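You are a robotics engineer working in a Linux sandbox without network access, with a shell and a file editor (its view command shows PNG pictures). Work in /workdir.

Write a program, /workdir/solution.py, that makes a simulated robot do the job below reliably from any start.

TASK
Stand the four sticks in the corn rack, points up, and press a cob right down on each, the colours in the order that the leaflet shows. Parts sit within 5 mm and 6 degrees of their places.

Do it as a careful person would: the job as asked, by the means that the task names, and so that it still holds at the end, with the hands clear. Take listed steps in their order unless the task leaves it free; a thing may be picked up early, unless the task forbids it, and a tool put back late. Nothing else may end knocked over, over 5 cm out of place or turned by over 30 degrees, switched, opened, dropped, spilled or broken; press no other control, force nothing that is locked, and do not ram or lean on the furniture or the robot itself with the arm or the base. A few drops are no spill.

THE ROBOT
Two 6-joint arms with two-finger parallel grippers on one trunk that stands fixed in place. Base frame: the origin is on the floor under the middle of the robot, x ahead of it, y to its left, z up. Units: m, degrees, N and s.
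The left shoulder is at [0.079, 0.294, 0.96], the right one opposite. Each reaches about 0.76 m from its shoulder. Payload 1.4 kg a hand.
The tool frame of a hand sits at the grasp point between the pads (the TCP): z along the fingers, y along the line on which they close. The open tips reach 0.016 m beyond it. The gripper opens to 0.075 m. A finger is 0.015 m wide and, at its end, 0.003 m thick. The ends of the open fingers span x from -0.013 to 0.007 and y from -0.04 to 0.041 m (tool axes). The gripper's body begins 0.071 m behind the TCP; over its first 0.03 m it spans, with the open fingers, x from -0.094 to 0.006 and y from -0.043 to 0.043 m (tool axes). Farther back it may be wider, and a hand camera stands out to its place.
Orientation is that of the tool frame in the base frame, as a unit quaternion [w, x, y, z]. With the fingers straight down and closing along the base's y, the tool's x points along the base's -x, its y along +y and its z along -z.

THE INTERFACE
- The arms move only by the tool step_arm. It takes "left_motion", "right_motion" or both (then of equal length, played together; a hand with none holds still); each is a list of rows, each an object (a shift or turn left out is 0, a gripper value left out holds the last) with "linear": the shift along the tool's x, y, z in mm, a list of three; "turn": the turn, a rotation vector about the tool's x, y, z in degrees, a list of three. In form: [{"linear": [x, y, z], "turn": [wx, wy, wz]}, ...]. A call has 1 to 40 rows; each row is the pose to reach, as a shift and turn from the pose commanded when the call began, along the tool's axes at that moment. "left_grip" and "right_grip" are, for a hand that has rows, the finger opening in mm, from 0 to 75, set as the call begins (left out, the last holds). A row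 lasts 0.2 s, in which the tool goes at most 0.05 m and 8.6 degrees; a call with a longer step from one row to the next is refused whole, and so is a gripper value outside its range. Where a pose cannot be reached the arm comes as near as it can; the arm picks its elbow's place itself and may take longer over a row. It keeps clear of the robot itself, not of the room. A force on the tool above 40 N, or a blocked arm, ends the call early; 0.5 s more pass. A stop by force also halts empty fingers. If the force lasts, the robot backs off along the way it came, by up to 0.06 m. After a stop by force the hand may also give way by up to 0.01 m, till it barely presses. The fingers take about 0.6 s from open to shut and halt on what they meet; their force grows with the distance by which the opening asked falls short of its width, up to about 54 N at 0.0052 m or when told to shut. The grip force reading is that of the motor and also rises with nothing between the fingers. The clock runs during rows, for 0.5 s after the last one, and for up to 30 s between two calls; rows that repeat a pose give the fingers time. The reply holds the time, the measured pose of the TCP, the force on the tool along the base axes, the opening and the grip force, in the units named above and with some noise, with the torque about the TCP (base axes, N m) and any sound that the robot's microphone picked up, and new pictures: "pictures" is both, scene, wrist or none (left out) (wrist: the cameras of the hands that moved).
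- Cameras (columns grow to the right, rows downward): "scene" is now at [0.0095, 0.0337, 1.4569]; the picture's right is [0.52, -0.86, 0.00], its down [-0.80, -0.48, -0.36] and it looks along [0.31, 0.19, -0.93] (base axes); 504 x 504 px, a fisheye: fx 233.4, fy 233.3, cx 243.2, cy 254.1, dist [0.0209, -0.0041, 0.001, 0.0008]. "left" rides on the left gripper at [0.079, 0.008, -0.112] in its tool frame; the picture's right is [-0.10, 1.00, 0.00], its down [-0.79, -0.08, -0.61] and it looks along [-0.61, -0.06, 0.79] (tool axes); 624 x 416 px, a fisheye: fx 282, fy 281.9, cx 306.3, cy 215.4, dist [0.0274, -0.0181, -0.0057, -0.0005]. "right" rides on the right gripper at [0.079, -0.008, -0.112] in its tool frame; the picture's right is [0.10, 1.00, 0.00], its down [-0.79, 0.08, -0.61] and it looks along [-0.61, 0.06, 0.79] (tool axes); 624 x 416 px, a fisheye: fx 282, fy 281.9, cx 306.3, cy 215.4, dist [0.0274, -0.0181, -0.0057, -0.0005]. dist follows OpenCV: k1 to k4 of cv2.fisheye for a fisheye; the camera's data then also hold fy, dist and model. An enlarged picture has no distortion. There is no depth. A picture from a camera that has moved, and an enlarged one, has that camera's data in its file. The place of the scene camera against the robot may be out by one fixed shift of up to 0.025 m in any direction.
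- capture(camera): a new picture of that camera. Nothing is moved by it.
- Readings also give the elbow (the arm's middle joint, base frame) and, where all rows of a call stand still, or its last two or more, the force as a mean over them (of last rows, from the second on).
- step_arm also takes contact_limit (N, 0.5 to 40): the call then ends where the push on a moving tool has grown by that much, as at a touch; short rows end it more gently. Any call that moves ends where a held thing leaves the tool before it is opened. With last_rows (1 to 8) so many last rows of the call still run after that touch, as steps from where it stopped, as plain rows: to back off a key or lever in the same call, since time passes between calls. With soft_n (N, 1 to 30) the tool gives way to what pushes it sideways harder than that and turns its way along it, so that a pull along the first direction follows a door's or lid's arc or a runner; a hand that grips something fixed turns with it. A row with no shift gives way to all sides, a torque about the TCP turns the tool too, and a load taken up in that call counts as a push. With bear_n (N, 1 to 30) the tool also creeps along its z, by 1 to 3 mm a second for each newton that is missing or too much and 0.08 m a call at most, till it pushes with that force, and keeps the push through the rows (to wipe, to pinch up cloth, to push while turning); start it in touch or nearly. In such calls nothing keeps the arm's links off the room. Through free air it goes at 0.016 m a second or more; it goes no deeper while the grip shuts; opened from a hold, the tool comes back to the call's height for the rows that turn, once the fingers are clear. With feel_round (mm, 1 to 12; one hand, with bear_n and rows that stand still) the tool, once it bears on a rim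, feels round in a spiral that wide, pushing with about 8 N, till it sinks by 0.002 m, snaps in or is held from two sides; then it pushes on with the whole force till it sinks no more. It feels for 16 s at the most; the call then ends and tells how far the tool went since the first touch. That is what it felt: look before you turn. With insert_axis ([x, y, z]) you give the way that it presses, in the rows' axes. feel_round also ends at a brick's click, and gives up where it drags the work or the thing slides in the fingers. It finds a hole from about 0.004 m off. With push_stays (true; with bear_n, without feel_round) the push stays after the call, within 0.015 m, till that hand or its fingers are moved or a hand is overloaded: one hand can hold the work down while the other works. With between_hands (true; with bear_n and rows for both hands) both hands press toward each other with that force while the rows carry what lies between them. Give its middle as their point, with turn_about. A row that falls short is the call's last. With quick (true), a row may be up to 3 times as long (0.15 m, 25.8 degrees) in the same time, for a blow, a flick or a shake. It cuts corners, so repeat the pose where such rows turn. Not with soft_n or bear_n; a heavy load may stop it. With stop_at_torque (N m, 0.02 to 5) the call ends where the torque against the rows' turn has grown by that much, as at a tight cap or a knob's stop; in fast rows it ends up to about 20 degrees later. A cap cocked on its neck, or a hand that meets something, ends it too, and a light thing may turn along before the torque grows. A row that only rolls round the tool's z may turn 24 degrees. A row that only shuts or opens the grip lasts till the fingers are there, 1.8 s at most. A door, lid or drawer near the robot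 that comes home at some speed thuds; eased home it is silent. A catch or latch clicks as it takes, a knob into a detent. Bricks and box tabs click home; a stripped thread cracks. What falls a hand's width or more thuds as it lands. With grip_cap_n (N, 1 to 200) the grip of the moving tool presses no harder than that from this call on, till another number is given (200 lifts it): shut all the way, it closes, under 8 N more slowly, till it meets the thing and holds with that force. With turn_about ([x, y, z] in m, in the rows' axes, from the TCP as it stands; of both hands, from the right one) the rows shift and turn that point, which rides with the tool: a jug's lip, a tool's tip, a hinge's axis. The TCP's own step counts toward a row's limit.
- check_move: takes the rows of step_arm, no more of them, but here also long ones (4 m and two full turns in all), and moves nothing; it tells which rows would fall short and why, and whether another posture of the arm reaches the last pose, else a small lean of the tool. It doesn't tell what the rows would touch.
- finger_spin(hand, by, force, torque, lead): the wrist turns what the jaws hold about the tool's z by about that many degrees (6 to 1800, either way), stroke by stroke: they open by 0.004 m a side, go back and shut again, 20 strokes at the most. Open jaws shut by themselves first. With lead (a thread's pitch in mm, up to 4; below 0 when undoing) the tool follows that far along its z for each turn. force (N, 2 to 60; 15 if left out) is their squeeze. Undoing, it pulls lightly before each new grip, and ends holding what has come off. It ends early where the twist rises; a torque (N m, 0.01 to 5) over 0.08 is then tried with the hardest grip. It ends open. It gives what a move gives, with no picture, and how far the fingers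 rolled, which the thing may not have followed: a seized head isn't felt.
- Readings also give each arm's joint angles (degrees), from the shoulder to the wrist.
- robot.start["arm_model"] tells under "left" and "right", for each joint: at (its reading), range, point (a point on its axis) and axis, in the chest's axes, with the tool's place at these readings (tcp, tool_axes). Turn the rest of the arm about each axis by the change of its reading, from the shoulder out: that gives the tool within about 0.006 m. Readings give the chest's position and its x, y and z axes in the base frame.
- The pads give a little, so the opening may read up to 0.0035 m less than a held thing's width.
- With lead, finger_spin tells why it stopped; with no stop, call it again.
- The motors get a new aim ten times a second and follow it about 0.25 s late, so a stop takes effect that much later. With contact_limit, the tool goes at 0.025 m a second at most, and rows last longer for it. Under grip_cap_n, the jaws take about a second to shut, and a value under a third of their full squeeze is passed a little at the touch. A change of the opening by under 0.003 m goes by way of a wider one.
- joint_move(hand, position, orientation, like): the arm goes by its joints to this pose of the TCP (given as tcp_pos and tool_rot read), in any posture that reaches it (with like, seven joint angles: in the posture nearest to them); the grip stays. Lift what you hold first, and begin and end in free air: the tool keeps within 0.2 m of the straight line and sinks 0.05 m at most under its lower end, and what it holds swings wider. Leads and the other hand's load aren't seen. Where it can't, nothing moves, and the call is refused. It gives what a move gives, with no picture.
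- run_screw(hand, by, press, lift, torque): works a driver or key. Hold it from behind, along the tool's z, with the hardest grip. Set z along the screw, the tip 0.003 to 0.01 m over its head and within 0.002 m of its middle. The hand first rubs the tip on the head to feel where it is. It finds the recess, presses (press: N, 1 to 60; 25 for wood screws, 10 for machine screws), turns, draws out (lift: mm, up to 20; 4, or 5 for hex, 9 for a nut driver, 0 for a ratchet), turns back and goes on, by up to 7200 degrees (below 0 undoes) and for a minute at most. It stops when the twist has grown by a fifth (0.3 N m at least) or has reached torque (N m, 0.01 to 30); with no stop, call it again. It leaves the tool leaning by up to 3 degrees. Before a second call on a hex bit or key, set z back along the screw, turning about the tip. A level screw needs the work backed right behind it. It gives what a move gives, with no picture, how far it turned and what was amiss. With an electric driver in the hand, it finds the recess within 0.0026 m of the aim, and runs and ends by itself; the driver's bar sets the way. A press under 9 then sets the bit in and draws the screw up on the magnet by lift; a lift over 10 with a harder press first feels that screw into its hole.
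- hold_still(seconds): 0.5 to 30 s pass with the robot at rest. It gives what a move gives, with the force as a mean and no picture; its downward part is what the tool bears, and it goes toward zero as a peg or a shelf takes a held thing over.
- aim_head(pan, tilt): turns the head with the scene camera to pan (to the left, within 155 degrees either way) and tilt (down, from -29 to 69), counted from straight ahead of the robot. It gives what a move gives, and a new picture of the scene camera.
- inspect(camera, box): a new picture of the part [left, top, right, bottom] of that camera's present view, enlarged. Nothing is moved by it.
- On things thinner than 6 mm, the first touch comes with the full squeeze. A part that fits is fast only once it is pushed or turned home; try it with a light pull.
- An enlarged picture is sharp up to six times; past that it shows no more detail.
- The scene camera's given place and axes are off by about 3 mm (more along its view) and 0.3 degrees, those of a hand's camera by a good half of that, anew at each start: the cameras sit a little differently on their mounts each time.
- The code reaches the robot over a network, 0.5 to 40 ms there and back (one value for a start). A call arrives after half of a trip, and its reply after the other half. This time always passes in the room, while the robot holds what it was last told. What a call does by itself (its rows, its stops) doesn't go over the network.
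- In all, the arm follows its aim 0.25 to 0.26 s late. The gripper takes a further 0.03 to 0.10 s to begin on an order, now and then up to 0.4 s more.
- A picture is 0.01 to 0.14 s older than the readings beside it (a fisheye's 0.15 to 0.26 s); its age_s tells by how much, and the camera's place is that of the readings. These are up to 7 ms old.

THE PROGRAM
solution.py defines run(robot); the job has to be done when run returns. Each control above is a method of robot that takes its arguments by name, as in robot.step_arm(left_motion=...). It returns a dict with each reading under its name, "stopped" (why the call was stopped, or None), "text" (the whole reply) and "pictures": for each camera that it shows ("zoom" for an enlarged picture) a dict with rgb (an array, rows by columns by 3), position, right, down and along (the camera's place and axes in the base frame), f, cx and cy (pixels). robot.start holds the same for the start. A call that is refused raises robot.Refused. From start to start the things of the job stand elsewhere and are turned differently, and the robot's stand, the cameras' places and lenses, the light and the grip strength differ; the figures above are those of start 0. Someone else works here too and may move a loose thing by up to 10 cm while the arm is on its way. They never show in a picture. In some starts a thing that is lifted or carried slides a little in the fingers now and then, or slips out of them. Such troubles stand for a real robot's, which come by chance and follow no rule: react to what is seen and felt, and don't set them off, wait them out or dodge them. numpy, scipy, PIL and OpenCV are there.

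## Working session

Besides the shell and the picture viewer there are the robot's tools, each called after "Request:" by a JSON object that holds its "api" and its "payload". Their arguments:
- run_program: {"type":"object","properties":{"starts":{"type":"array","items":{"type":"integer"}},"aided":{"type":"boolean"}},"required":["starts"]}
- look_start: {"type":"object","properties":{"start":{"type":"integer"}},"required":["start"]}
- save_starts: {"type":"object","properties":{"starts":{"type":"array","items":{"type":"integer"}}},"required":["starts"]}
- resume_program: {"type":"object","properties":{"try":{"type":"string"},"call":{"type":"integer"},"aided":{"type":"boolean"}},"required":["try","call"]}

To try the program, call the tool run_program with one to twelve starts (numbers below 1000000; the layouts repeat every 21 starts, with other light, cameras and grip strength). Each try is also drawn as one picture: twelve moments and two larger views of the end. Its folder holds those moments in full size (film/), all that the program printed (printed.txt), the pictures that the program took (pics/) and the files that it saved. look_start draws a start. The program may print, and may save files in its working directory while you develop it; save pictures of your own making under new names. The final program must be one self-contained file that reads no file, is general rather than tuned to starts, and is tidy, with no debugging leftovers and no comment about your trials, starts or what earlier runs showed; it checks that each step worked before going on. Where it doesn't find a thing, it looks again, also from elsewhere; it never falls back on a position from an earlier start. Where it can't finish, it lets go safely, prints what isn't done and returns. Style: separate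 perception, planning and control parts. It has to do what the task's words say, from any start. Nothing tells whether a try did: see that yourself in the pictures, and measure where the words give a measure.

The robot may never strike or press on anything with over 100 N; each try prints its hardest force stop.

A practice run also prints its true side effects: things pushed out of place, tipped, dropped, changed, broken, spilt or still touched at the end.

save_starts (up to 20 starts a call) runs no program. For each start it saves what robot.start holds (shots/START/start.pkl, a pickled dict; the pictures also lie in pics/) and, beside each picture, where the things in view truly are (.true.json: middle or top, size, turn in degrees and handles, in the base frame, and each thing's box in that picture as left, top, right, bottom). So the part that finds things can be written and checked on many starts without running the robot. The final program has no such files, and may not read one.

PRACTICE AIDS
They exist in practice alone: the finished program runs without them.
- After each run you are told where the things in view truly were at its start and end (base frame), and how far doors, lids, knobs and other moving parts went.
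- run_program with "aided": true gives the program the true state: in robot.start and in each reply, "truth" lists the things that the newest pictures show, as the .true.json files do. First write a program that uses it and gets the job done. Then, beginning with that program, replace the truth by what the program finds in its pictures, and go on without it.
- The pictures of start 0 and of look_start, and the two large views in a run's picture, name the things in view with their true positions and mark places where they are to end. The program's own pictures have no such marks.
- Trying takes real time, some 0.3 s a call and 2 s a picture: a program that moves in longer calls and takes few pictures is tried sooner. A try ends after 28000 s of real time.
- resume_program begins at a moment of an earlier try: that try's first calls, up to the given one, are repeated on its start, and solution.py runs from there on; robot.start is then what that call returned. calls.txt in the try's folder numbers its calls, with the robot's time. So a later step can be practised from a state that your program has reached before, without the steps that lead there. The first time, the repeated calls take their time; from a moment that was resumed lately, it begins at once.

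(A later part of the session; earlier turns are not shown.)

```bash
cd /workdir/dev; cat parts/55_grips.py dbg.py; cat /workdir/runs/017_start7/log.txt | cut -c1-230 | head -100
```

```text
# ======================================================================================
# Planning: grips and hand-overs
# ======================================================================================

@dataclass(frozen=True)
class Handling:
    """How a kind of part is taken and set in."""
    opening: float          # of the fingers, before they take it
    pick_depth: float       # how far the tool point goes past the axis of a lying part
    pick_heights: tuple     # distances from the foot at which it may be picked up...
    hold_heights: tuple     # ... or taken in the air
    travel: float           # from where it hovers down to its place


HANDLING = {
    STICK: Handling(0.026, -0.007, (0.047, 0.056, 0.065, 0.074, 0.081),
                    (0.018, 0.033, 0.048, 0.063, 0.078, 0.088, 0.098, 0.108), 0.06),
    COB: Handling(0.064, 0.0, (0.045, 0.06, 0.075, 0.09), (0.03, 0.045, 0.06, 0.075, 0.09, 0.102), 0.06)}
STAND_OFF = 0.06            # a hand comes to a part in a straight line from this far


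def combinations(*choices):
    return [grid.ravel() for grid in np.meshgrid(*choices, indexing="ij")]


def grip_pose(height, lean, spin=0.0, depth=0.0, flip=0.0):
    """Tool pose in a part's frame; with a positive lean the fingers point toward the foot."""
    height, lean, spin, flip = np.broadcast_arrays(height, lean, spin, flip)
    rot = tool_axes(spin, lean, flip)
    return pose_of(np.multiply.outer(height, Z) + depth * rot[..., 2], rot)


def spun(angle):
    return pose_of(np.zeros(3), turn(2, angle))


def backed(pose, distance):
    return pose @ pose_of(-distance * Z)


def comfort(room, hand, poses, opening):
    """How well an arm takes these poses: 1 with room to spare, below 0 if it cannot."""
    q = solve_joints(hand, poses)
    score = np.minimum(joint_room(q) / (10 * DEG), 1)
    reached = score > 0
    if reached.any():
        gaps = room.gaps(hand, q[reached], opening, reaching=True)
        score[reached] = np.min([score[reached], (gaps[:, :FINGERS_START].min(-1) - 0.004) / 0.016,
                                 gaps[:, FINGERS_START:].min(-1) / 0.008], 0)
    return score


def best_placing(room, hand, grips, shape, goal):
    """For each grip on a part, the best tool pose to bring the part to its goal, with a score."""
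    poses = goal @ spun(np.arange(0, 360, 6) * DEG) @ grips[:, None]
    handling = HANDLING[shape]
    score = np.minimum(comfort(room, hand, poses, handling.opening),
                       comfort(room, hand, shifted(poses, handling.travel * Z), handling.opening))
    ranking = score - 0.3 * np.abs(solve_joints(hand, poses)[..., 4])
    best = np.arange(len(grips)), ranking.argmax(1)
    return poses[best], score[best]


def hand_gaps(shape, giving, taking):
    """Least gap between two hands at these poses while one of them lets go and the other takes hold."""
    shut, opened = hand_balls(2 * shape.radius), hand_balls(HANDLING[shape].opening)
    return np.minimum(gaps_between(carried(giving, shut), carried(taking, opened)).min(-1),
                      gaps_between(carried(giving, opened), carried(taking, shut)).min(-1))


class Route:
    """Rates the ways from a grip on a part to its goal: directly, or by one or two hand-overs."""

    def __init__(self, room, shape, goal):
        self.room, self.shape, self.goal = room, shape, goal
        heights, leans = combinations(HANDLING[shape].hold_heights, np.array([-32, -16, 0, 8, 16, 22, 28, 36]) * DEG)
        grips = grip_pose(heights, leans)
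        palm = carried(grips, PALM_BALLS)
        self.grips = grips[(distance_to_part(palm[0], Part(shape, np.eye(4))) - palm[1]).min(1) > 0.004]
        self.merits = {hand: self.direct(hand, self.grips) for hand in HANDS}
        passing = self.passing(self.grips)
        self.merits = {hand: np.maximum(self.merits[hand], (passing + self.merits[OTHER[hand]]).max(1))
                       for hand in HANDS}

    def direct(self, hand, grips):
        """Merit of setting the part in with each of these grips."""
        _, score = best_placing(self.room, hand, grips, self.shape, self.goal)
        return np.where(score > 0, score - 6 * np.abs(grips[:, 2, 3] - 0.08), -np.inf)

    def passing(self, grips):
        """Merit, below 0, of passing the part from each of these grips to each of the standard ones."""
        facing = spun(110 * DEG - np.arctan2(grips[:, 1, 2], grips[:, 0, 2])) @ grips
        gaps = np.array([hand_gaps(self.shape, grip, self.grips) for grip in facing])
        off_middle = np.abs(self.grips[:, 2, 3] - self.shape.length / 2)
        return np.where(gaps > 0.007, 25 * np.minimum(gaps, 0.016) - 0.9 - 2 * off_middle, -np.inf)

    def onward(self, hand, grips):
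        """Merit of each standard grip of the other hand as the next one after each of these."""
        return self.passing(grips) + self.merits[OTHER[hand]]


def plan_pick(room, part, route):
    """The hand and the grip, in the part's frame, that serve best to pick a part up."""
    handling = HANDLING[part.shape]
    heights, leans, flips = combinations(handling.pick_heights, np.arange(-48, 37, 6) * DEG, (0, np.pi))
    spins = np.array([0, -10, 10, -20, 20]) * DEG
    grips = grip_pose(heights[:, None], leans[:, None], spins, handling.pick_depth, flips[:, None])
    best = (-np.inf, None, None)
    for hand in HANDS:
        score = np.minimum(comfort(room, hand, part.pose @ grips, handling.opening),
                           comfort(room, hand, backed(part.pose @ grips, STAND_OFF), handling.opening))
        score = np.where(score > 0, score - 0.5 * np.abs(leans[:, None]) - 2 * np.abs(spins), -np.inf)
        usable = np.flatnonzero(score.max(1) > -np.inf)
        if not len(usable):
            continue
        options = grips[usable, score[usable].argmax(1)]
        merit = score[usable].max(1) + np.maximum(route.direct(hand, options), route.onward(hand, options).max(1))
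        if merit.max() > best[0]:
            best = (merit.max(), hand, options[merit.argmax()])
    if best[1] is None:
        raise Trouble(f"the {part} is out of reach")
    return best[1:]


def plan_meeting(room, giver, load, grip, place):
    """Joints of the giver, and the taker's grip spun to suit, for a hand-over near a place; or None."""
    taker, shape = OTHER[giver], load.part.shape
    opening = HANDLING[shape].opening
    grips = spun(np.arange(0, 360, 5) * DEG) @ grip
    gaps = hand_gaps(shape, inverse(load.seat), grips)
    grips, gaps = grips[gaps > 0.006], gaps[gaps > 0.006]
    if not len(grips):
        return None
    random = np.random.default_rng(2)
    n = 20000
    which = random.integers(len(grips), size=n)
    rot = tool_axes(-SIGN[giver] * random.uniform(-10, 100, n) * DEG, random.uniform(-20, 90, n) * DEG,
                    random.uniform(-100, 100, n) * DEG)
    give = pose_of(place + random.normal(0, [0.04, 0.04, 0.03], (n, 3)), rot)
    take = give @ load.seat @ grips[which]
    q_give, q_take = solve_joints(giver, give), solve_joints(taker, take)
    spare = np.min([joint_room(q) for q in (q_give, q_take, solve_joints(giver, backed(give, STAND_OFF)),
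                                            solve_joints(taker, backed(take, STAND_OFF)))], 0)
    merit = (np.minimum(gaps[which], 0.018) / 0.018 + np.minimum(spare, 25 * DEG)
             - 3 * np.linalg.norm(give[:, :3, 3] - place, axis=1) - 3 * give[:, 2, 3]
             - 0.1 * (np.abs(q_give[:, 4:]).sum(1) + np.abs(q_take[:, 4:]).sum(1))
             - 0.3 * np.abs(np.sum(give[:, :3, 1] * take[:, :3, 1], 1)))
    chosen = np.flatnonzero(spare > 10 * DEG)
    chosen = chosen[np.argsort(-merit[chosen])][:600]
    links = arm_balls(giver, q_give[chosen], opening)[0][:, :HAND_START]
    clear = np.min([room.clearance(giver, q_give[chosen], opening, load),
                    room.clearance(taker, q_take[chosen], opening),
                    gaps_between((links, 0.05), arm_balls(taker, q_take[chosen], opening)).min(-1)], 0)
    chosen = chosen[clear > 0.025]
    return (q_give[chosen[0]], grips[which[chosen[0]]]) if len(chosen) else None


def plan_hand_over(room, giver, load, route, place):
    merits = route.onward(giver, inverse(load.seat)[None])[0]
    for k in np.argsort(-merits)[:8]:
        meeting = plan_meeting(room, giver, load, route.grips[k], place) if merits[k] > -np.inf else None
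        if meeting:
            return meeting
    raise Trouble(f"no way to pass the {load.part} to the {OTHER[giver]} hand")




# ---------------------------------------------------------------- development only
import pickle, time, traceback
from PIL import Image
np.set_printoptions(precision=1,suppress=True,linewidth=220)
LOG=open('log.txt','w'); NFIT=[0]; CALLS=[0]; T0=time.time(); JOB=[None]
def log(*a): print('%d %.0fs'%(CALLS[0],JOB[0].body.reply['time_s'] if JOB[0] else 0),*a,file=LOG,flush=True)
_print=print
def print(*a,**k):
    if 'file' not in k: log('PRINT',*a)
    _print(*a,**k)
class Spy:
    def __init__(s,r): s.r=r; s.start=r.start; s.Refused=r.Refused; s.truth=[]
    def __getattr__(s,n):
        def f(**k):
            o=getattr(s.r,n)(**k); CALLS[0]+=1
            if n=='inspect': s.truth=o.get('truth',[])
            if o.get('stopped'): log('  STOPPED:',o['stopped'])
            if 'sound' in o['text'].lower() or 'heard' in o['text'].lower(): log('  SOUND:',[l for l in o['text'].split('\n') if 'sound' in l.lower() or 'heard' in l.lower()])
            return o
        return f
def draw_pts(im,px,col,r=1):
    for p in px:
        if np.all(np.abs(p)<3000): cv2.circle(im,tuple(int(round(a*8)) for a in p),int(r*8),col,1,cv2.LINE_AA,3)
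def show_fit(fit,v):
    view=fit.views[v]; im=view.raw.astype(np.uint8).copy(); label=view.camera
    for g,G in enumerate(fit.guesses):
        c0=inverse(G.part.pose)@view.pose; draw_pts(im,view.project(outline(view,G.part.shape,c0,60)[0],c0),(0,128,255),0.7)
        c=fit.camera(v,g); draw_pts(im,view.project(outline(view,G.part.shape,c,120)[0],c),(255,0,255),0.7)
        S=fit.silhouettes.get((v,g))
        if S: draw_pts(im,S.marks.pixels,(0,255,0),0.5)
        label+=' %.2f'%fit.agreement(g,v)
    if v in fit.anchors: draw_pts(im,fit.anchors[v].pixels[:1],(255,255,0),3)
    cv2.putText(im,label,(5,25),0,0.8,(0,255,255),2); return cv2.resize(im,(520,520*im.shape[0]//im.shape[1]))[:520]
_Fit=Fit.__init__
def _fit(self,views,guesses,hidden,anchors=None):
    _Fit(self,views,guesses,hidden,anchors)
    if all(v.camera=='scene' for v in views) and abs(guesses[0].part.axis[2])<0.5: return
    NFIT[0]+=1; ims=[show_fit(self,v) for v in range(len(views))]; h=min(i.shape[0] for i in ims)
    Image.fromarray(np.concatenate([i[:h] for i in ims],1)).save('fit%03d.jpg'%NFIT[0],quality=85)
    log('    fit%03d'%NFIT[0],[v.camera[0]+'*'*(k in self.anchors) for k,v in enumerate(views)],*['%s agree %s moved %s'%(G.part,' '.join('%.2f'%self.agreement(g,v) for v in range(len(views))),self.roots[g]@self.state[6*g:6*g+6]*([1000]*3+[57]*3)) for g,G in enumerate(guesses)],
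        'views',*[(self.roots[len(guesses)+v]@self.state[6*(len(guesses)+v):][:6])*([1000]*3+[57]*3) for v in range(len(views)) if len(views)>1])
    if KEEP: pickle.dump((views,guesses,anchors,{h:(JOB[0].body.joints(h),JOB[0].body.opening(h)) for h in HANDS},JOB[0].site.room()),open('fit%03d.pkl'%NFIT[0],'wb'))
Fit.__init__=_fit
def short(a):
    if isinstance(a,(str,int,Part)): return str(a)
    return '.'
def traced(cls,name,after=None):
    f=getattr(cls,name)
    def g(self,*a,**k):
        if not after: log(name,*map(short,a))
        r=f(self,*a,**k)
        if after: log('  '+name,*map(short,a),'->',after(self,r,*a))
        return r
    setattr(cls,name,g)
def near_truth(job,part):
    T=[t for t in job.body.robot.truth if part.shape.name in t['name'] and 'corn' in t['name']]
    if not T: return ''
    t=min(T,key=lambda t:np.linalg.norm(t['centre']-part.middle)); return 'truth %s tilt %s'%(t['centre'],t['tilt'])
for n in ('supply','pick','pass_over','set_in','get_clear','lay_down'): traced(Job,n)
traced(Job,'close_on',lambda s,r,h,p:'%.4f'%s.body.opening(h))
def _aim(s,r,h,*a):
    p=s.body.held(h); return 'offset %s tilt %.1f doubt %.2f grip %s %s'%((p.at(0)-r.mouth)*1000,angle_between(p.axis,r.up)/DEG,r.doubt*1000,inverse(s.body.load[h].seat)[:3,3]*1000,near_truth(s,p))
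traced(Job,'take_aim',_aim); traced(Job,'enter',lambda s,r,*a:r)
traced(Body,'creep',lambda s,r,*a:'%s F %s'%(r*1000,np.array(s.reply[a[0]+'_force'])))
traced(Body,'push',lambda s,r,h,*a:s.pose(h)[:3,3]*1000)
traced(Site,'survey',lambda s,r:'rack %s yaw %.1f order %s sides %s sights %d cost %.0f\n   %s'%(s.rack[:3,3]*1000,s.calibration.values[45]/DEG,s.order,s.sides,len(s.calibration.sights),s.calibration.cost,[(str(p),(p.middle*1000).astype(int).tolist(),int(np.arctan2(p.axis[1],p.axis[0])/DEG)) for p in s.lying]))
traced(Site,'find',lambda s,r,c:[(p.middle*1000).astype(int).tolist() for p in r])
_supply=Job.supply
def supply(self,colour,number):
    robot=self.body.robot; self.body.robot=None; sights=self.site.calibration.sights; self.site.calibration.sights=[]
    pickle.dump((self,CALLS[0]),open('state_%s%d.pkl'%(colour,number),'wb')); self.body.robot=robot; self.site.calibration.sights=sights
    _supply(self,colour,number)
Job.supply=supply
import copyreg, sys, types
_m=sys.modules['sol']=types.ModuleType('sol')
def _shape(n): return STICK if n=='stick' else COB
copyreg.pickle(Shape,lambda s:(_shape,(s.name,)))
for _c in [c for c in globals().values() if isinstance(c,type) and c.__module__==__name__]+[_shape]: _c.__module__='sol'; setattr(_m,_c.__name__,_c)
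KEEP=True; RESUME=None
_init=Job.__init__
def init(self,robot):
    if RESUME:
        job,CALLS[0]=pickle.load(open(RESUME,'rb')); self.__dict__.update(job.__dict__); self.body.robot=robot; self.body.reply={**self.body.reply,**{k:v for k,v in robot.start.items() if k.startswith(('left','right','time'))}}
        self.site.survey=lambda:None
    else: _init(self,robot)
    JOB[0]=self
Job.__init__=init
_run=run
def run(robot):
    try: _run(Spy(robot))
    except Exception: log(traceback.format_exc()); raise
    log('end, real %.0fs'%(time.time()-T0))
56 91s   survey -> rack [572.6 127.2 739. ] yaw -84.2 order ['yellow', 'purple', 'white', 'red'] sides (np.float64(-0.35000000000000003), 0.6) sights 15 cost 53
   [('stick', [411, -113, 755], 17), ('stick', [422, -146, 754], 17), ('stick', [432, -178, 754], 17), ('yellow cob', [390, 186, 760], 0), ('white cob', [387, 107, 767], 0), ('stick', [401, -81, 754], 17), ('purple cob', [387, 340
56 91s supply wood 0
57 91s   find wood -> [[401, -80, 755], [411, -113, 754], [421, -146, 755], [431, -178, 755]]
57 91s pick right stick .
60 120s     fit001 ['r'] stick agree 0.98 moved [-2.4  0.1  1.6  0.2 -0.1  0. ] views
60 120s     fit002 ['r'] stick agree 0.90 moved [-1.5  0.4  3.5  0.2 -0.1  0. ] views
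62 123s   creep right . . -> [ 0.5  1.2 -0.5] F [ 0.9 -0.5  0.6]
64 125s   creep right . . -> [-0.   0.8 -0.1] F [0.7 0.3 1.2]
65 126s   close_on right stick -> 0.0056
68 128s     fit003 ['r'] stick agree 0.98 moved [ 0.1  1.5  0.4  0.5 -0.4  0. ] views
68 128s pass_over right .
74 140s     fit004 ['r', 'l'] stick agree 0.98 0.95 moved [-0.1 -0.2  0.2  0.1  0.9 -0. ] views [-1.6 -0.1 -0.4  0.  -0.1 -0. ] [ 0.2  0.4 -1.6  0.   0.   0. ]
77 144s   creep left . . -> [-1.2  0.2  0.1] F [-4.6  1.9  0.5]
79 146s   creep left . . -> [-0.7 -0.8  0.7] F [-3.1  1.6  1.5]
80 147s   close_on left stick -> 0.0055
84 151s     fit005 ['l'] stick agree 1.00 moved [ 0.1  0.4 -0.3  0.5  0.5 -0. ] views
84 151s set_in left 0 . .
92 172s     fit006 ['l*', 'r'] stick agree 1.00 0.93 moved [-0.2  0.4  0.5 -0.9  0.2  0. ] views [-2.9  1.5 -0.2 -0.1 -0.1 -0.1] [-1.2 -0.4 -1.5  0.  -0.1  0. ]
92 172s   take_aim left 0 . . -> offset [-4.9 -0.1 15.8] tilt 0.4 doubt 2.54 grip [ -0.7  -1.6 107.5] truth [0.568, 0.229, 0.864] tilt 1
100 179s   creep left . . -> [-1.8 -0.  -1. ] F [0.7 1.  0.4]
105 181s     fit007 ['l*', 'r', 's*'] stick agree 1.00 0.94 1.00 moved [-0.2 -0.9 -0.5 -0.   0.1 -0. ] views [-1.7  0.3  0.4 -0.  -0.1 -0. ] [-2.6 -1.1 -2.1  0.1 -0.2 -0. ] [-0.2  0.1  0.1  0.   0.  -0. ]
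105 181s   take_aim left 0 . . -> offset [ 3.8  1.1 11.2] tilt 0.2 doubt 0.74 grip [ -0.6  -0.8 107.9] truth [0.575, 0.23, 0.86] tilt 0
114 193s   creep left . . -> [ 0.   0.4 -0.4] F [-2.3  1.   0.2]
119 196s     fit008 ['l*', 'r*', 's*'] stick agree 1.00 0.98 1.00 moved [ 0.3 -0.1 -0.3 -0.  -0.1 -0. ] views [-0.6  0.4  0.6 -0.  -0.  -0.1] [-0.7 -1.  -0.8  0.1 -0.  -0.1] [ 0.4 -0.1  0.2 -0.  -0.   0. ]
119 196s   take_aim left 0 . . -> offset [0.9 0.8 6.5] tilt 0.1 doubt 0.43 grip [ -0.9  -0.7 108.2] truth [0.572, 0.23, 0.856] tilt 0
125 202s   creep left . . -> [-0.1  0.5 -0.1] F [-0.5  2.6  1.5]
126 203s   creep left . . -> [ 0.5 -0.1 -0.2] F [0.5 0.6 2.8]
127 204s   creep left . . -> [-0.4  0.1 -0.1] F [-1.3  1.1  2.3]
129 205s   creep left . . -> [0.3 0.2 0.4] F [ 0.7 -0.4  1.9]
130 206s   creep left . . -> [-0.   0.5 -0.1] F [0.9 0.2 1. ]
130 206s   enter left . -> True
132 208s   creep left . . -> [ 0.  -1.   0.9] F [1.1 0.6 2.3]
134 211s   push left . . -> [562.  233.6 854.2]
136 213s   creep left . . -> [ 0.2 -0.9 -0. ] F [0.4 0.1 0. ]
139 216s supply wood 1
142 224s   find wood -> [[411, -113, 755], [422, -145, 754], [432, -178, 755]]
142 224s pick left stick .
146 238s     fit009 ['l'] stick agree 0.98 moved [-6.3  0.   6.7  0.7  0.1 -0. ] views
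146 238s     fit010 ['l'] stick agree 0.92 moved [-6.   1.5 -0.6  0.7 -0.4 -0. ] views
148 242s   creep left . . -> [-0.6 -0.6  0.4] F [ 0.8 -1.4  1.6]
153 246s   creep left . . -> [-0.2 -1.1  3.8] F [ 0.9 -2.   0.1]
154 246s   close_on left stick -> 0.0059
157 249s     fit011 ['l'] stick agree 0.84 moved [ 0.7  1.3  0.9 -0.2  0.5  0. ] views
157 249s pass_over left .
163 265s     fit012 ['l', 'r'] stick agree 0.88 0.96 moved [-0.7 -1.2  1.  -0.3 -0.5 -0. ] views [-1.4 -0.4 -0.5  0.  -0.   0. ] [-0.7 -1.   0.9  0.  -0.   0. ]
166 269s   creep right . . -> [-1.  -0.4 -0.3] F [ 0.9  2.8 -1.2]
169 272s   creep right . . -> [-0.7 -0.7  0.8] F [-1.  -3.1  0.5]
170 273s   close_on right stick -> 0.0050
174 276s     fit013 ['r'] stick agree 0.99 moved [ 4.3 -3.8 -3.3 -1.3 -2.1  0. ] views
174 276s pass_over right .
182 297s     fit014 ['r', 'l'] stick agree 0.99 0.99 moved [-0.4  3.5  1.6  1.7  1.9  0.1] views [-0.1  0.8 -1.  -0.   0.  -0. ] [ 1.  -0.3 -0.9  0.   0.   0. ]
184 301s   creep left . . -> [ 0.6 -0.5  1.8] F [-0.9  2.   2.6]
186 303s   creep left . . -> [0.6 0.2 1.1] F [1.5 1.3 0.5]
187 304s   close_on left stick -> 0.0055
191 307s     fit015 ['l'] stick agree 1.00 moved [ 0.1 -0.7 -0.6  0.1  0.  -0. ] views
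191 307s pass_over left .
199 324s     fit016 ['l', 'r'] stick agree 0.97 0.91 moved [ 0.4  0.2 -0.3 -0.4  0.6 -0. ] views [ 1.8 -0.5 -0.8  0.   0.1  0. ] [ 0.   0.9 -1.7 -0.  -0.   0. ]
205 330s   creep right . . -> [-2.1 -0.1  3.6] F [3.6 1.3 0.3]
211 335s   creep right . . -> [0.2 0.2 3.8] F [-0.2  0.  -0.6]
212 336s   close_on right stick -> 0.0048
216 340s     fit017 ['r'] stick agree 0.94 moved [-0.6  1.7 -0.8  2.   0.8 -0. ] views
216 340s set_in right 1 . .
224 359s     fit018 ['r*', 'l'] stick agree 0.96 0.83 moved [ 1.  -1.2  0.1 -1.6 -1.8  0. ] views [-2.  -1.8 -3.   0.1 -0.1 -0.1] [ 1.5 -0.3 -0.7  0.   0.1 -0. ]
224 359s   take_aim right 1 . . -> offset [ 0.2 -3.4 18.1] tilt 1.9 doubt 2.54 grip [ 0.5 -1.5 76.4] truth [0.576, 0.154, 0.868] tilt 2
233 368s   creep right . . -> [ -0.7  -0.8 -10.7] F [-8.1 -7.8 -0.1]
237 370s     fit019 ['r*', 'l'] stick agree 0.95 0.85 moved [-1.4  1.2  0.6 -0.  -0.2 -0. ] views [-0.1 -3.3 -4.7  0.2 -0.  -0. ] [ 1.6 -0.7 -0.8  0.1  0.1  0. ]
237 370s   take_aim right 1 . . -> offset [-1.7  0.5 22.7] tilt 1.2 doubt 2.54 grip [ 2.2 -2.7 75.8] truth [0.575, 0.158, 0.873] tilt 1
246 383s   creep right . . -> [270.1 245.4  60.6] F [1.8 2.3 0.6]
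250 385s     fit020 ['r', 'l'] stick agree 0.98 0.88 moved [ 0.5 -0.8 -0.6 -0.4  0.2 -0. ] views [-0.5  1.2  0.4 -0.1 -0.  -0. ] [-0.2 -1.1 -0.5  0.1 -0.1  0.1]
250 385s   take_aim right 1 . . -> offset [-261.8 -237.4  -43.6] tilt 4.6 doubt 5.01 grip [ 1.5 -2.4 76.4] truth [0.314, -0.083, 0.805] tilt 5
261 414s   creep right . . -> [-0.3 -0.1  6.5] F [6.9 4.8 1.2]
266 416s     fit021 ['r', 'l', 's'] stick agree 0.98 0.83 1.00 moved [-4.   3.9  1.3  2.3  2.1 -0. ] views [ 0.3 -1.6 -2.7  0.1  0.  -0. ] [ 1.6  1.1 -0.1 -0.1  0.1  0.1] [-1.1 -0.5 -0.1  0.1 -0.2  0. ]
266 416s   take_aim right 1 . . -> offset [-6.9 -5.4  3.4] tilt 3.6 doubt 4.07 grip [ 2.6 -3.2 75.4] truth [0.574, 0.153, 0.85] tilt 4
276 432s   creep right . . -> [1.4 0.4 5.4] F [8.6 7.7 0.4]
281 434s     fit022 ['r', 'l', 's'] stick agree 0.95 0.98 1.00 moved [-0.4 -0.8  0.6 -0.2  0.4  0. ] views [-0.8 -1.6 -1.4  0.1 -0.  -0. ] [ 1.   1.1 -0.1 -0.1  0.1  0. ] [-0.4 -0.3 -0.   0.  -0.1  0. ]
281 434s   take_aim right 1 . . -> offset [-0.8 -2.9  3.6] tilt 1.4 doubt 4.21 grip [ 2.5 -2.8 74.9] truth [0.578, 0.156, 0.85] tilt 1
291 448s   creep right . . -> [ 0.5 -0.3  6.6] F [-6.1 -5.3  0.2]
296 450s     fit023 ['r', 'l', 's'] stick agree 0.97 0.88 1.00 moved [ 1.3  0.1 -1.1  0.3 -0.5  0. ] views [-0.3 -1.4 -0.6  0.1 -0.  -0. ] [-0.1  1.  -0.1 -0.1 -0.  -0. ] [-0.4 -0.3  0.   0.  -0.1  0. ]
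296 450s   take_aim right 1 . . -> offset [-1.   0.3  3.9] tilt 0.7 doubt 4.08 grip [ 1.9 -2.5 75.9] truth [0.577, 0.158, 0.852] tilt 0
305 466s   creep right . . -> [-0.8 -0.4 -4. ] F [-2.4 -2.8  0.8]
310 468s     fit024 ['r', 'l', 's'] stick agree 0.95 0.99 1.00 moved [-1.1  0.5  0.6  0.6  1.  -0. ] views [-0.9 -1.1 -0.7  0.1 -0.  -0. ] [ 0.6  0.8 -0.  -0.1  0.1  0. ] [-0.4 -0.2 -0.   0.  -0.   0. ]
310 468s   take_aim right 1 . . -> offset [ 0.9 -1.  16.9] tilt 0.9 doubt 4.54 grip [ 1.7 -2.2 75.4] truth [0.579, 0.158, 0.864] tilt 1
319 481s   creep right . . -> [ -2.1  -1.1 -10.5] F [-8.2 -6.3 -0.1]
324 483s     fit025 ['r', 'l', 's'] stick agree 0.98 0.99 1.00 moved [-0.3  0.3 -0.1 -0.   0.2 -0. ] views [-0.3 -0.9 -0.2  0.  -0.  -0. ] [-0.3  0.7 -0.1 -0.  -0.  -0. ] [-0.5 -0.3 -0.   0.  -0.1  0. ]
324 483s   take_aim right 1 . . -> offset [ 2.1  2.7 22.7] tilt 0.8 doubt 4.34 grip [ 1.7 -2.5 75.6] truth [0.579, 0.159, 0.87] tilt 1
333 492s   creep right . . -> [-0.3 -0.9 -1.7] F [3.3 3.  1.5]
333 492s PRINT stick for hole 2: the stick cannot be lined up
333 492s get_clear
334 494s set_in right 1 . .
341 510s     fit026 ['r', 'l'] stick agree 0.97 0.86 moved [-0.1 -0.6 -0.1 -0.5 -0.5  0. ] views [-0.3 -1.  -1.1  0.  -0.  -0. ] [ 1.   0.9 -0.4 -0.1  0.1  0. ]
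341 510s   take_aim right 1 . . -> offset [-2.5 -0.9 14.9] tilt 0.3 doubt 4.54 grip [ 2.5 -2.7 75.6] truth [0.576, 0.157, 0.863] tilt 1
349 517s   creep right . . -> [0.2 0.5 1.7] F [ 5.3  5.2 -0.2]
354 519s     fit027 ['r', 'l', 's'] stick agree 0.95 0.88 1.00 moved [ 0.   0.3 -0.4  0.1  0.2  0. ] views [ 0.2 -1.9 -1.4  0.1  0.   0. ] [ 0.9  1.5 -0.1 -0.1  0.1  0. ] [-0.1 -0.4  0.1  0.1 -0.   0. ]
354 519s   take_aim right 1 . . -> offset [-1.4 -0.5  8.8] tilt 0.5 doubt 4.08 grip [ 2.3 -2.8 76. ] truth [0.577, 0.159, 0.856] tilt 1
363 533s   creep right . . -> [ 0.9 -0.4  2.4] F [-2.9 -3.4  0.8]
368 535s     fit028 ['r', 'l', 's'] stick agree 0.97 0.99 1.00 moved [-0.6  0.1  0.3  0.4  0.6 -0. ] views [ 0.  -0.9 -0.4  0.   0.  -0. ] [ 0.3  0.6 -0.1 -0.   0.   0. ] [ 0.  -0.5  0.1  0.1 -0.   0. ]
368 535s   take_aim right 1 . . -> offset [-0.1 -0.4 10.9] tilt 0.9 doubt 4.37 grip [ 2.1 -2.3 75.8] truth [0.577, 0.159, 0.858] tilt 0
377 552s   creep right . . -> [-1.   0.1 -4.5] F [ 0.  -0.6  1.3]
382 554s     fit029 ['r', 'l', 's'] stick agree 0.96 0.81 1.00 moved [ 0.7 -0.1 -0.2 -0.2 -0.5 -0. ] views [ 0.5 -1.1 -1.   0.   0.  -0. ] [ 0.7  0.9  0.1 -0.1  0.1  0. ] [-0.2 -0.3  0.1  0.  -0.   0. ]
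```

```bash
cd /workdir/runs/017_start7; ls | head -30; sed -n '222,248p' calls.txt | cut -c1-330
```

```text
calls.txt
film
film.png
fit001.jpg
fit001.pkl
fit002.jpg
fit002.pkl
fit003.jpg
fit003.pkl
fit004.jpg
fit004.pkl
fit005.jpg
fit005.pkl
fit006.jpg
fit006.pkl
fit007.jpg
fit007.pkl
fit008.jpg
fit008.pkl
fit009.jpg
fit009.pkl
fit010.jpg
fit010.pkl
fit011.jpg
fit011.pkl
fit012.jpg
fit012.pkl
fit013.jpg
fit013.pkl
fit014.jpg
222 358.4 s inspect
223 359.4 s hold_still
224 359.5 s inspect
225 361.9 s step_arm
226 362.6 s step_arm
227 363.4 s step_arm
228 364.1 s step_arm
229 364.9 s step_arm
230 365.7 s step_arm
231 366.5 s step_arm
232 367.2 s step_arm
233 367.9 s step_arm
234 368.9 s hold_still
235 369.0 s inspect
236 370.1 s hold_still
237 370.1 s inspect
238 372.6 s step_arm
239 373.3 s step_arm
240 374.1 s step_arm
241 375.1 s step_arm
242 376.0 s step_arm
243 376.9 s step_arm
244 378.3 s step_arm
245 380.2 s step_arm
246 383.1 s step_arm
247 384.2 s hold_still
248 384.2 s inspect
```

```bash
cd /workdir/dev; cat parts/30_view.py
```

```text
# ======================================================================================
# Perception: pictures, the rack, calibration
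# ======================================================================================

def camera_pose(picture):
    axes = np.array([picture["right"], picture["down"], picture["along"]], float).T
    return pose_of(picture["position"], Rotation.from_matrix(axes).as_matrix())


def fisheye_pixels(lens, local):
    """Where points, given in a fisheye camera's frame, lie in its picture."""
    off_axis = np.hypot(local[:, 0], local[:, 1])
    theta = np.arctan2(off_axis, local[:, 2])
    bent = theta * (1 + sum(k * theta ** (2 * i + 2) for i, k in enumerate(lens["dist"])))
    scale = (bent / np.maximum(off_axis, 1e-9))[:, None] * [lens["f"], lens["fy"]]
    return local[:, :2] * scale + [lens["cx"], lens["cy"]]


@dataclass(eq=False)
class Eye:
    """A camera with its pose as read, and the joint readings of the arm that carries it."""
    camera: str
    joints: np.ndarray
    read_pose: np.ndarray


class View(Eye):
    """An enlarged picture, which has no distortion, with the best known pose of its camera."""

    def __init__(self, camera, picture, joints):
        super().__init__(camera, joints, camera_pose(picture))
        self.raw = np.asarray(picture["rgb"], np.float32)
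        self.rgb = cv2.GaussianBlur(self.raw, (0, 0), 0.8)
        self.focal, self.centre = picture["f"], np.array([picture["cx"], picture["cy"]])
        self.pose = self.read_pose
        self.doubt = np.eye(6)      # covariance of the pose, in the camera's axes

    @property
    def eye(self):
        return self.pose[:3, 3]

    def project(self, points, pose=None):
        pose = self.pose if pose is None else pose
        local = (points - pose[:3, 3]) @ pose[:3, :3]
        return self.centre + self.focal * local[..., :2] / np.maximum(local[..., 2:], 1e-3)

    def rays(self, pixels):
        flat = (np.asarray(pixels, float) - self.centre) / self.focal
        return unit(np.concatenate([flat, np.ones(flat.shape[:-1] + (1,))], -1) @ self.pose[:3, :3].T)

    def on_level(self, pixels, height):
        rays = self.rays(pixels)
        return self.eye + rays * (height - self.eye[2]) / np.minimum(rays[..., 2:], -1e-3)

    def sample(self, pixels, image=None):
        """The image at these pixels; NaN outside the picture."""
        image = self.rgb if image is None else image
        where = [pixels[..., 1], pixels[..., 0]]
        if image.ndim == 2:
            return ndimage.map_coordinates(image, where, order=1, cval=np.nan)
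        return np.stack([self.sample(pixels, image[..., k]) for k in range(3)], -1)


def greenness(rgb):
    return (rgb[..., 1] - rgb[..., 0]) / (rgb.sum(-1) + 30)


def peaks(scores, places):
    """Place and height of each row's highest score, refined by a parabola; NaN at a row's end."""
    scores = np.nan_to_num(scores, nan=-1e9)
    best = scores.argmax(1)
    k = np.clip(best, 1, scores.shape[1] - 2)
    a, b, c = (scores[np.arange(len(k)), k + d] for d in (-1, 0, 1))
    place = places[k] + (places[1] - places[0]) * 0.5 * (a - c) / np.minimum(a - 2 * b + c, -1e-9)
    return np.where((best == k) & (np.minimum(a, c) > -1e8), place, np.nan), b


@dataclass
class Marks:
    """Points of a model with where a picture shows them, each known along one direction."""
    points: np.ndarray
    pixels: np.ndarray
    normals: np.ndarray
    weights: np.ndarray

    def misses(self, view, camera):
        return np.sum((view.project(self.points, camera) - self.pixels) * self.normals, -1)

    @staticmethod
    def join(marks):
        return Marks(*(np.concatenate(column) for column in zip(*(vars(m).values() for m in marks))))


@dataclass
class RackSight:
    """The pose of a camera in the rack's frame, as one picture gives it."""
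    view: View
    camera: np.ndarray
    information: np.ndarray
    holes: int


def rack_edges(eye):
    """Corner pairs of the rack's visible edges, and whether each lies on its outline."""
    faces = [eye[1] < -RACK_HALF[1], eye[0] > RACK_HALF[0], eye[1] > RACK_HALF[1], eye[0] < -RACK_HALF[0]]
    for i in range(4):
        j = (i + 1) % 4
        yield i, j, not faces[i]
        if faces[i]:
            yield i + 4, j + 4, True
        if faces[i] != faces[j]:
            yield j, j + 4, True


def mark_rack_edges(view, camera, reach):
    """Look for the rack's edges within so many pixels of where this camera pose puts them."""
    middle = view.project(RACK_CORNERS.mean(0), camera)
    steps = np.arange(-reach - 1, reach + 1.01, 0.5)
    marks, sought = [], 0
    for i, j, outline in rack_edges(camera[:3, 3]):
        ends = RACK_CORNERS[[i, j]]
        points = np.linspace(*ends, int(np.linalg.norm(ends[1] - ends[0]) / 0.004))[1:-1]
        pixels = view.project(points, camera)
        normal = unit((pixels[-1] - pixels[0])[::-1] * [1, -1])
        normal = normal * np.sign(normal @ (pixels[0] - middle))
        colours = view.sample(pixels[:, None] + steps[:, None] * normal)
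        green = greenness(colours)
        if reach > 4:
            offsets, strength = peaks(green[:, :-4] - green[:, 4:], steps[2:-2])
            good = outline & (strength > 0.06) & (np.nan_to_num(green).max(1) > 0.09)
        else:
            contrast = colours[:, :2].mean(1) - colours[:, -2:].mean(1)
            level = np.sum(colours * contrast[:, None], -1)
            offsets, _ = peaks(level[:, :-2] - level[:, 2:], steps[1:-1])
            beyond = green[:, 0] - green[:, -1] > 0.04 if outline else green[:, -1] > 0.08
            good = (green[:, 0] > 0.08) & beyond & (np.linalg.norm(contrast, axis=1) > 6)
        good &= np.isfinite(offsets)
        count = good.sum()
        sought += np.isfinite(green[:, len(steps) // 2]).sum()
        if count >= 3:
            error = 0.25 if j < 4 else 0.5      # pixels; the foot lies in shadow
            marks.append(Marks(points[good], pixels[good] + offsets[good, None] * normal,
                               np.tile(normal, (count, 1)), np.full(count, 1 / error / np.sqrt(count / 3))))
    return marks, sought


def mark_rack_holes(view, camera, holes):
    """The middles of those of the given holes that the picture shows empty."""
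    marks = []
    ring = heading(np.linspace(0, 2 * np.pi, 24, endpoint=False))
    for hole in RACK_HOLES[list(holes)]:
        outline = view.project(hole + 0.008 * ring, camera)
        around = view.sample(outline)
        if not np.all(greenness(around) > 0.06):
            continue
        mask = np.zeros(view.raw.shape[:2], np.uint8)
        cv2.fillConvexPoly(mask, np.round(outline).astype(np.int32), 1)
        pixels = np.argwhere(mask)[:, ::-1]
        dark = np.clip((0.85 - view.raw[mask > 0, 1] / np.median(around[:, 1])) / 0.35, 0, 1)
        if dark.sum() > max(3, 0.08 * len(dark)):
            middle = dark @ pixels / dark.sum()
            marks.append(Marks(np.tile(hole, (2, 1)), np.tile(middle, (2, 1)), np.eye(2), np.full(2, 4.0)))
    return marks


def find_hole(view, hole):
    """Marks for the dark mouth of an empty hole that should lie at a point, or None."""
    rim = view.project(hole + HOLE_RADIUS * heading(np.linspace(0, 2 * np.pi, 24))).astype(np.float32)
    if not np.isfinite(view.sample(rim)).all():
        return None
    ground = cv2.morphologyEx(view.rgb, cv2.MORPH_CLOSE, np.ones((int(np.ptp(rim, axis=0).max()) + 4,) * 2))
    dark = (view.rgb[..., 1] < 0.62 * ground[..., 1]) & (greenness(ground) > 0.07)
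    _, _, stats, middles = cv2.connectedComponentsWithStats(dark.astype(np.uint8))
    moves = slopes(lambda six: view.project(hole, view.pose @ nudge(six)), np.zeros(6))
    misses = middles - view.project(hole)
    strangeness = np.sum(misses @ np.linalg.inv(moves @ view.doubt @ moves.T) * misses, 1)
    strangeness += (np.log(stats[:, cv2.CC_STAT_AREA] / max(cv2.contourArea(rim), 1)) / 0.15) ** 2
    strangeness += (np.log(stats[:, cv2.CC_STAT_WIDTH] / (np.ptp(rim[:, 0]) + 1)) / 0.1) ** 2
    if strangeness.min() > 25:
        return None
    error = 0.3 + 0.01 * np.ptp(rim[:, 0])
    return Marks(np.tile(hole, (2, 1)), np.tile(middles[strangeness.argmin()], (2, 1)), np.eye(2), np.full(2, 1 / error))


def aim_at_rack(view, camera, reach):
    """Turn a camera pose so that the rack's outline covers as much green as it can."""
    shrink = 4
    green = cv2.resize(np.clip(greenness(view.rgb) / 0.06 - 1, -1, 1), None, fx=1 / shrink, fy=1 / shrink,
                       interpolation=cv2.INTER_AREA)
    pad = int(reach / shrink) + 1
    shape = np.zeros(green.shape, np.float32)
    corners = view.project(RACK_CORNERS, camera)
    cv2.fillConvexPoly(shape, cv2.convexHull(np.round(corners / shrink).astype(np.int32)), 1)
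    shape -= 0.5 * (cv2.dilate(shape, np.ones((7, 7))) - shape)
    score = cv2.matchTemplate(np.pad(green, pad), shape, cv2.TM_CCORR)
    shift = (np.array(cv2.minMaxLoc(score)[3]) - pad) * shrink
    before, after = (np.append((p - view.centre) / view.focal, 1) for p in (corners.mean(0), corners.mean(0) + shift))
    return camera @ pose_of(np.zeros(3), swing(after, before))


def sight_rack(view, rack, doubt, holes=range(4)):
    """Fit the rack in a view, given its rough pose and the doubt of the camera's pose against it."""
    start = inverse(rack) @ view.pose
    whiten = np.linalg.inv(np.linalg.cholesky(doubt))
    moves = slopes(lambda six: view.project(RACK_CORNERS.mean(0), start @ nudge(six)), np.zeros(6))
    reach = 3.5 * np.sqrt(np.trace(moves @ doubt @ moves.T)) + 4
    camera = aim_at_rack(view, start, reach) if reach > 25 else start
    for span in [r for r in (24, 14, 8) if r < 1.5 * reach] + [5, 3, 3]:
        marks, sought = mark_rack_edges(view, camera, span)
        found = mark_rack_holes(view, camera, holes) if span <= 5 else []
        if len(marks) < 2:
            return None
        marks = Marks.join(marks + found)
        scale = max(span / 4, 0.7)

        def residuals(six):
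            misses = marks.misses(view, start @ nudge(six))
            robust = np.sign(misses) * scale * np.sqrt(np.log1p((misses / scale) ** 2))
            return np.concatenate([robust * marks.weights * 0.7 / scale, whiten @ six])

        camera = start @ nudge(least_squares(residuals, difference(start, camera), x_scale=0.01, max_nfev=12).x)
    close = np.abs(marks.misses(view, camera)) < 1.0
    if close.sum() < max(30, 0.4 * sought) or close.mean() < 0.75:
        return None
    change = slopes(lambda six: (marks.misses(view, camera @ nudge(six)) * marks.weights)[close], np.zeros(6))
    return RackSight(view, camera, change.T @ change, len(found))


def spot_rack(view, table):
    """Rough pose of the rack from the largest green patch of a view, or None."""
    mask = cv2.morphologyEx((greenness(view.rgb) > 0.09).astype(np.uint8), cv2.MORPH_OPEN, np.ones((5, 5)))
    count, labels, stats, _ = cv2.connectedComponentsWithStats(mask)
    if count < 2:
        return None
    pixels = np.argwhere(labels == 1 + stats[1:, cv2.CC_STAT_AREA].argmax())[:, ::-1]
    flat = view.on_level(pixels, table + 0.6 * RACK_HEIGHT)[:, :2]
    middle, size, tilt = cv2.minAreaRect(flat.astype(np.float32))
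    if not 1.2 * RACK_HALF[0] < max(size) < 3 * RACK_HALF[0]:
        return None
    yaw = (tilt + (0 if size[0] > size[1] else 90)) * DEG
    return pose_of([*middle, table], turn(2, yaw))


def label_side(sights):
    """Positive if the label is on the rack's -y face, negative if it is on the other one."""
    vote = 0.0
    along, up = np.meshgrid(np.linspace(-0.035, 0.035, 30), np.linspace(0.014, 0.032, 8))
    for sight, side in itertools.product(sights, (-1, 1)):
        points = np.stack([along, np.full_like(up, side * RACK_HALF[1]), up], -1).reshape(-1, 3)
        facing = side * unit(sight.camera[:3, 3] - points.mean(0))[1]
        if facing < 0.2:
            continue
        green = greenness(sight.view.sample(sight.view.project(points, sight.camera))).reshape(up.shape)
        if np.isfinite(green).all() and (green > 0.05).mean() > 0.15:
            strokes = np.abs(np.diff((green > 0.05).astype(float), axis=1)).sum(1).mean()
            vote -= side * facing * np.clip(strokes / 3 - 1, -1, 1)
    return vote


class Calibration:
    """What the readings don't tell: each joint's offset and give, and each camera's true seat."""

    PLAY = np.array([0.15, 0.05, 0.05, 0.08, 0.1, 0.1]) * DEG       # differs from move to move
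    ARM_MEAN = np.r_[np.zeros(6), np.array([0, 0.04, 0.07, 0.27, 0.3, 0]) * DEG, np.zeros(6)]
    ARM_SPREAD = np.r_[np.full(6, 2.2 * DEG), np.array([0.001, 0.04, 0.04, 0.12, 0.25, 0.001]) * DEG,
                       np.full(3, 0.0015), np.full(3, 0.2 * DEG)]
    SCENE_SPREAD = np.r_[np.full(3, 0.015), np.full(3, 0.3 * DEG)]
    RACK_SPREAD = np.array([0.1, 0.1, 0.005, 0.3])
    SLOTS = {"left": slice(0, 18), "right": slice(18, 36), "scene": slice(36, 42), "rack": slice(42, 46)}

    def __init__(self):
        self.mean = np.r_[self.ARM_MEAN, self.ARM_MEAN, np.zeros(6), 0, 0, TABLE_HEIGHT_GUESS, 0]
        self.spread = np.r_[self.ARM_SPREAD, self.ARM_SPREAD, self.SCENE_SPREAD, self.RACK_SPREAD]
        self.values = self.mean.copy()
        self.covariance = np.diag(self.spread ** 2)
        self.prior, self.sights, self.cost = self.covariance, [], 0.0

    def joint_errors(self, hand, q, values=None):
        own = (self.values if values is None else values)[self.SLOTS[hand]]
        return own[:6] + own[6:12] * gravity_torques(hand, q)

    def camera(self, view, values=None, play=0.0):
        """True pose of a view's camera."""
        own = (self.values if values is None else values)[self.SLOTS[view.camera]]
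        if view.camera == "scene":
            return shifted(view.read_pose, own[:3]) @ nudge(np.r_[np.zeros(3), own[3:]])
        hand, q = view.camera, view.joints
        read, true = forward(hand, np.array([q, q + self.joint_errors(hand, q, values) + play]))
        return true @ inverse(read) @ view.read_pose @ nudge(own[12:])

    def rack(self, values=None):
        x, y, z, yaw = (self.values if values is None else values)[self.SLOTS["rack"]]
        return pose_of([x, y, z], turn(2, yaw))

    def play_doubt(self, view):
        """Covariance of a camera's pose that is left after any calibration."""
        floor = np.diag(np.r_[np.full(3, 0.0002), np.full(3, 0.02 * DEG)] ** 2)
        if view.camera == "scene":
            return floor
        pose = self.camera(view)
        moves = slopes(lambda play: difference(pose, self.camera(view, play=play)), np.zeros(6)) * self.PLAY
        return moves @ moves.T + floor

    def against_rack(self, view, values):
        return inverse(self.rack(values)) @ self.camera(view, values)

    def doubt_against_rack(self, view):
        pose = self.against_rack(view, self.values)
        moves = slopes(lambda values: difference(pose, self.against_rack(view, values)), self.values)
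        return moves @ self.covariance @ moves.T + self.play_doubt(view)

    def settle(self):
        """Keep what the sights have taught, and drop the sights themselves."""
        self.mean, self.prior, self.sights, self.cost = self.values.copy(), self.covariance.copy(), [], 0.0

    def restart_rack(self, rack):
        """Take the rack to stand near this pose, keeping all that is known of the robot."""
        slot = self.SLOTS["rack"]
        self.values[slot] = [*rack[:3, 3], np.arctan2(rack[1, 0], rack[0, 0])]
        free = [slot.start, slot.start + 1, slot.start + 3]
        self.covariance[free, :] = self.covariance[:, free] = 0
        self.covariance[free, free] = np.array([0.02, 0.02, 5 * DEG]) ** 2
        self.settle()

    def turn_rack_round(self):
        """Count the holes from the other end."""
        self.values[self.SLOTS["rack"].stop - 1] += np.pi
        self.settle()

    def learn(self, sight):
        """Add a sight of the rack and solve again; a sight that contradicts the others is turned down."""
        doubt = np.linalg.inv(sight.information + 1e-3 * np.eye(6)) + self.play_doubt(sight.view)
        sights = self.sights + [(sight, np.linalg.inv(np.linalg.cholesky(doubt)))]
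        whiten = np.linalg.inv(np.linalg.cholesky(self.prior))

        def residuals(values):
            misses = [w @ difference(s.camera, self.against_rack(s.view, values)) for s, w in sights]
            return np.concatenate(misses + [whiten @ (values - self.mean)])

        values = self.values
        for _ in range(3 if len(sights) < 4 or sight.view.camera != sights[-2][0].view.camera else 1):
            change = slopes(residuals, values)
            covariance = np.linalg.inv(change.T @ change)
            values = values - covariance @ change.T @ residuals(values)
        cost = np.sum(residuals(values) ** 2)
        if cost > self.cost + 60:
            return False
        self.sights, self.values, self.covariance, self.cost = sights, values, covariance, cost
        return True
```

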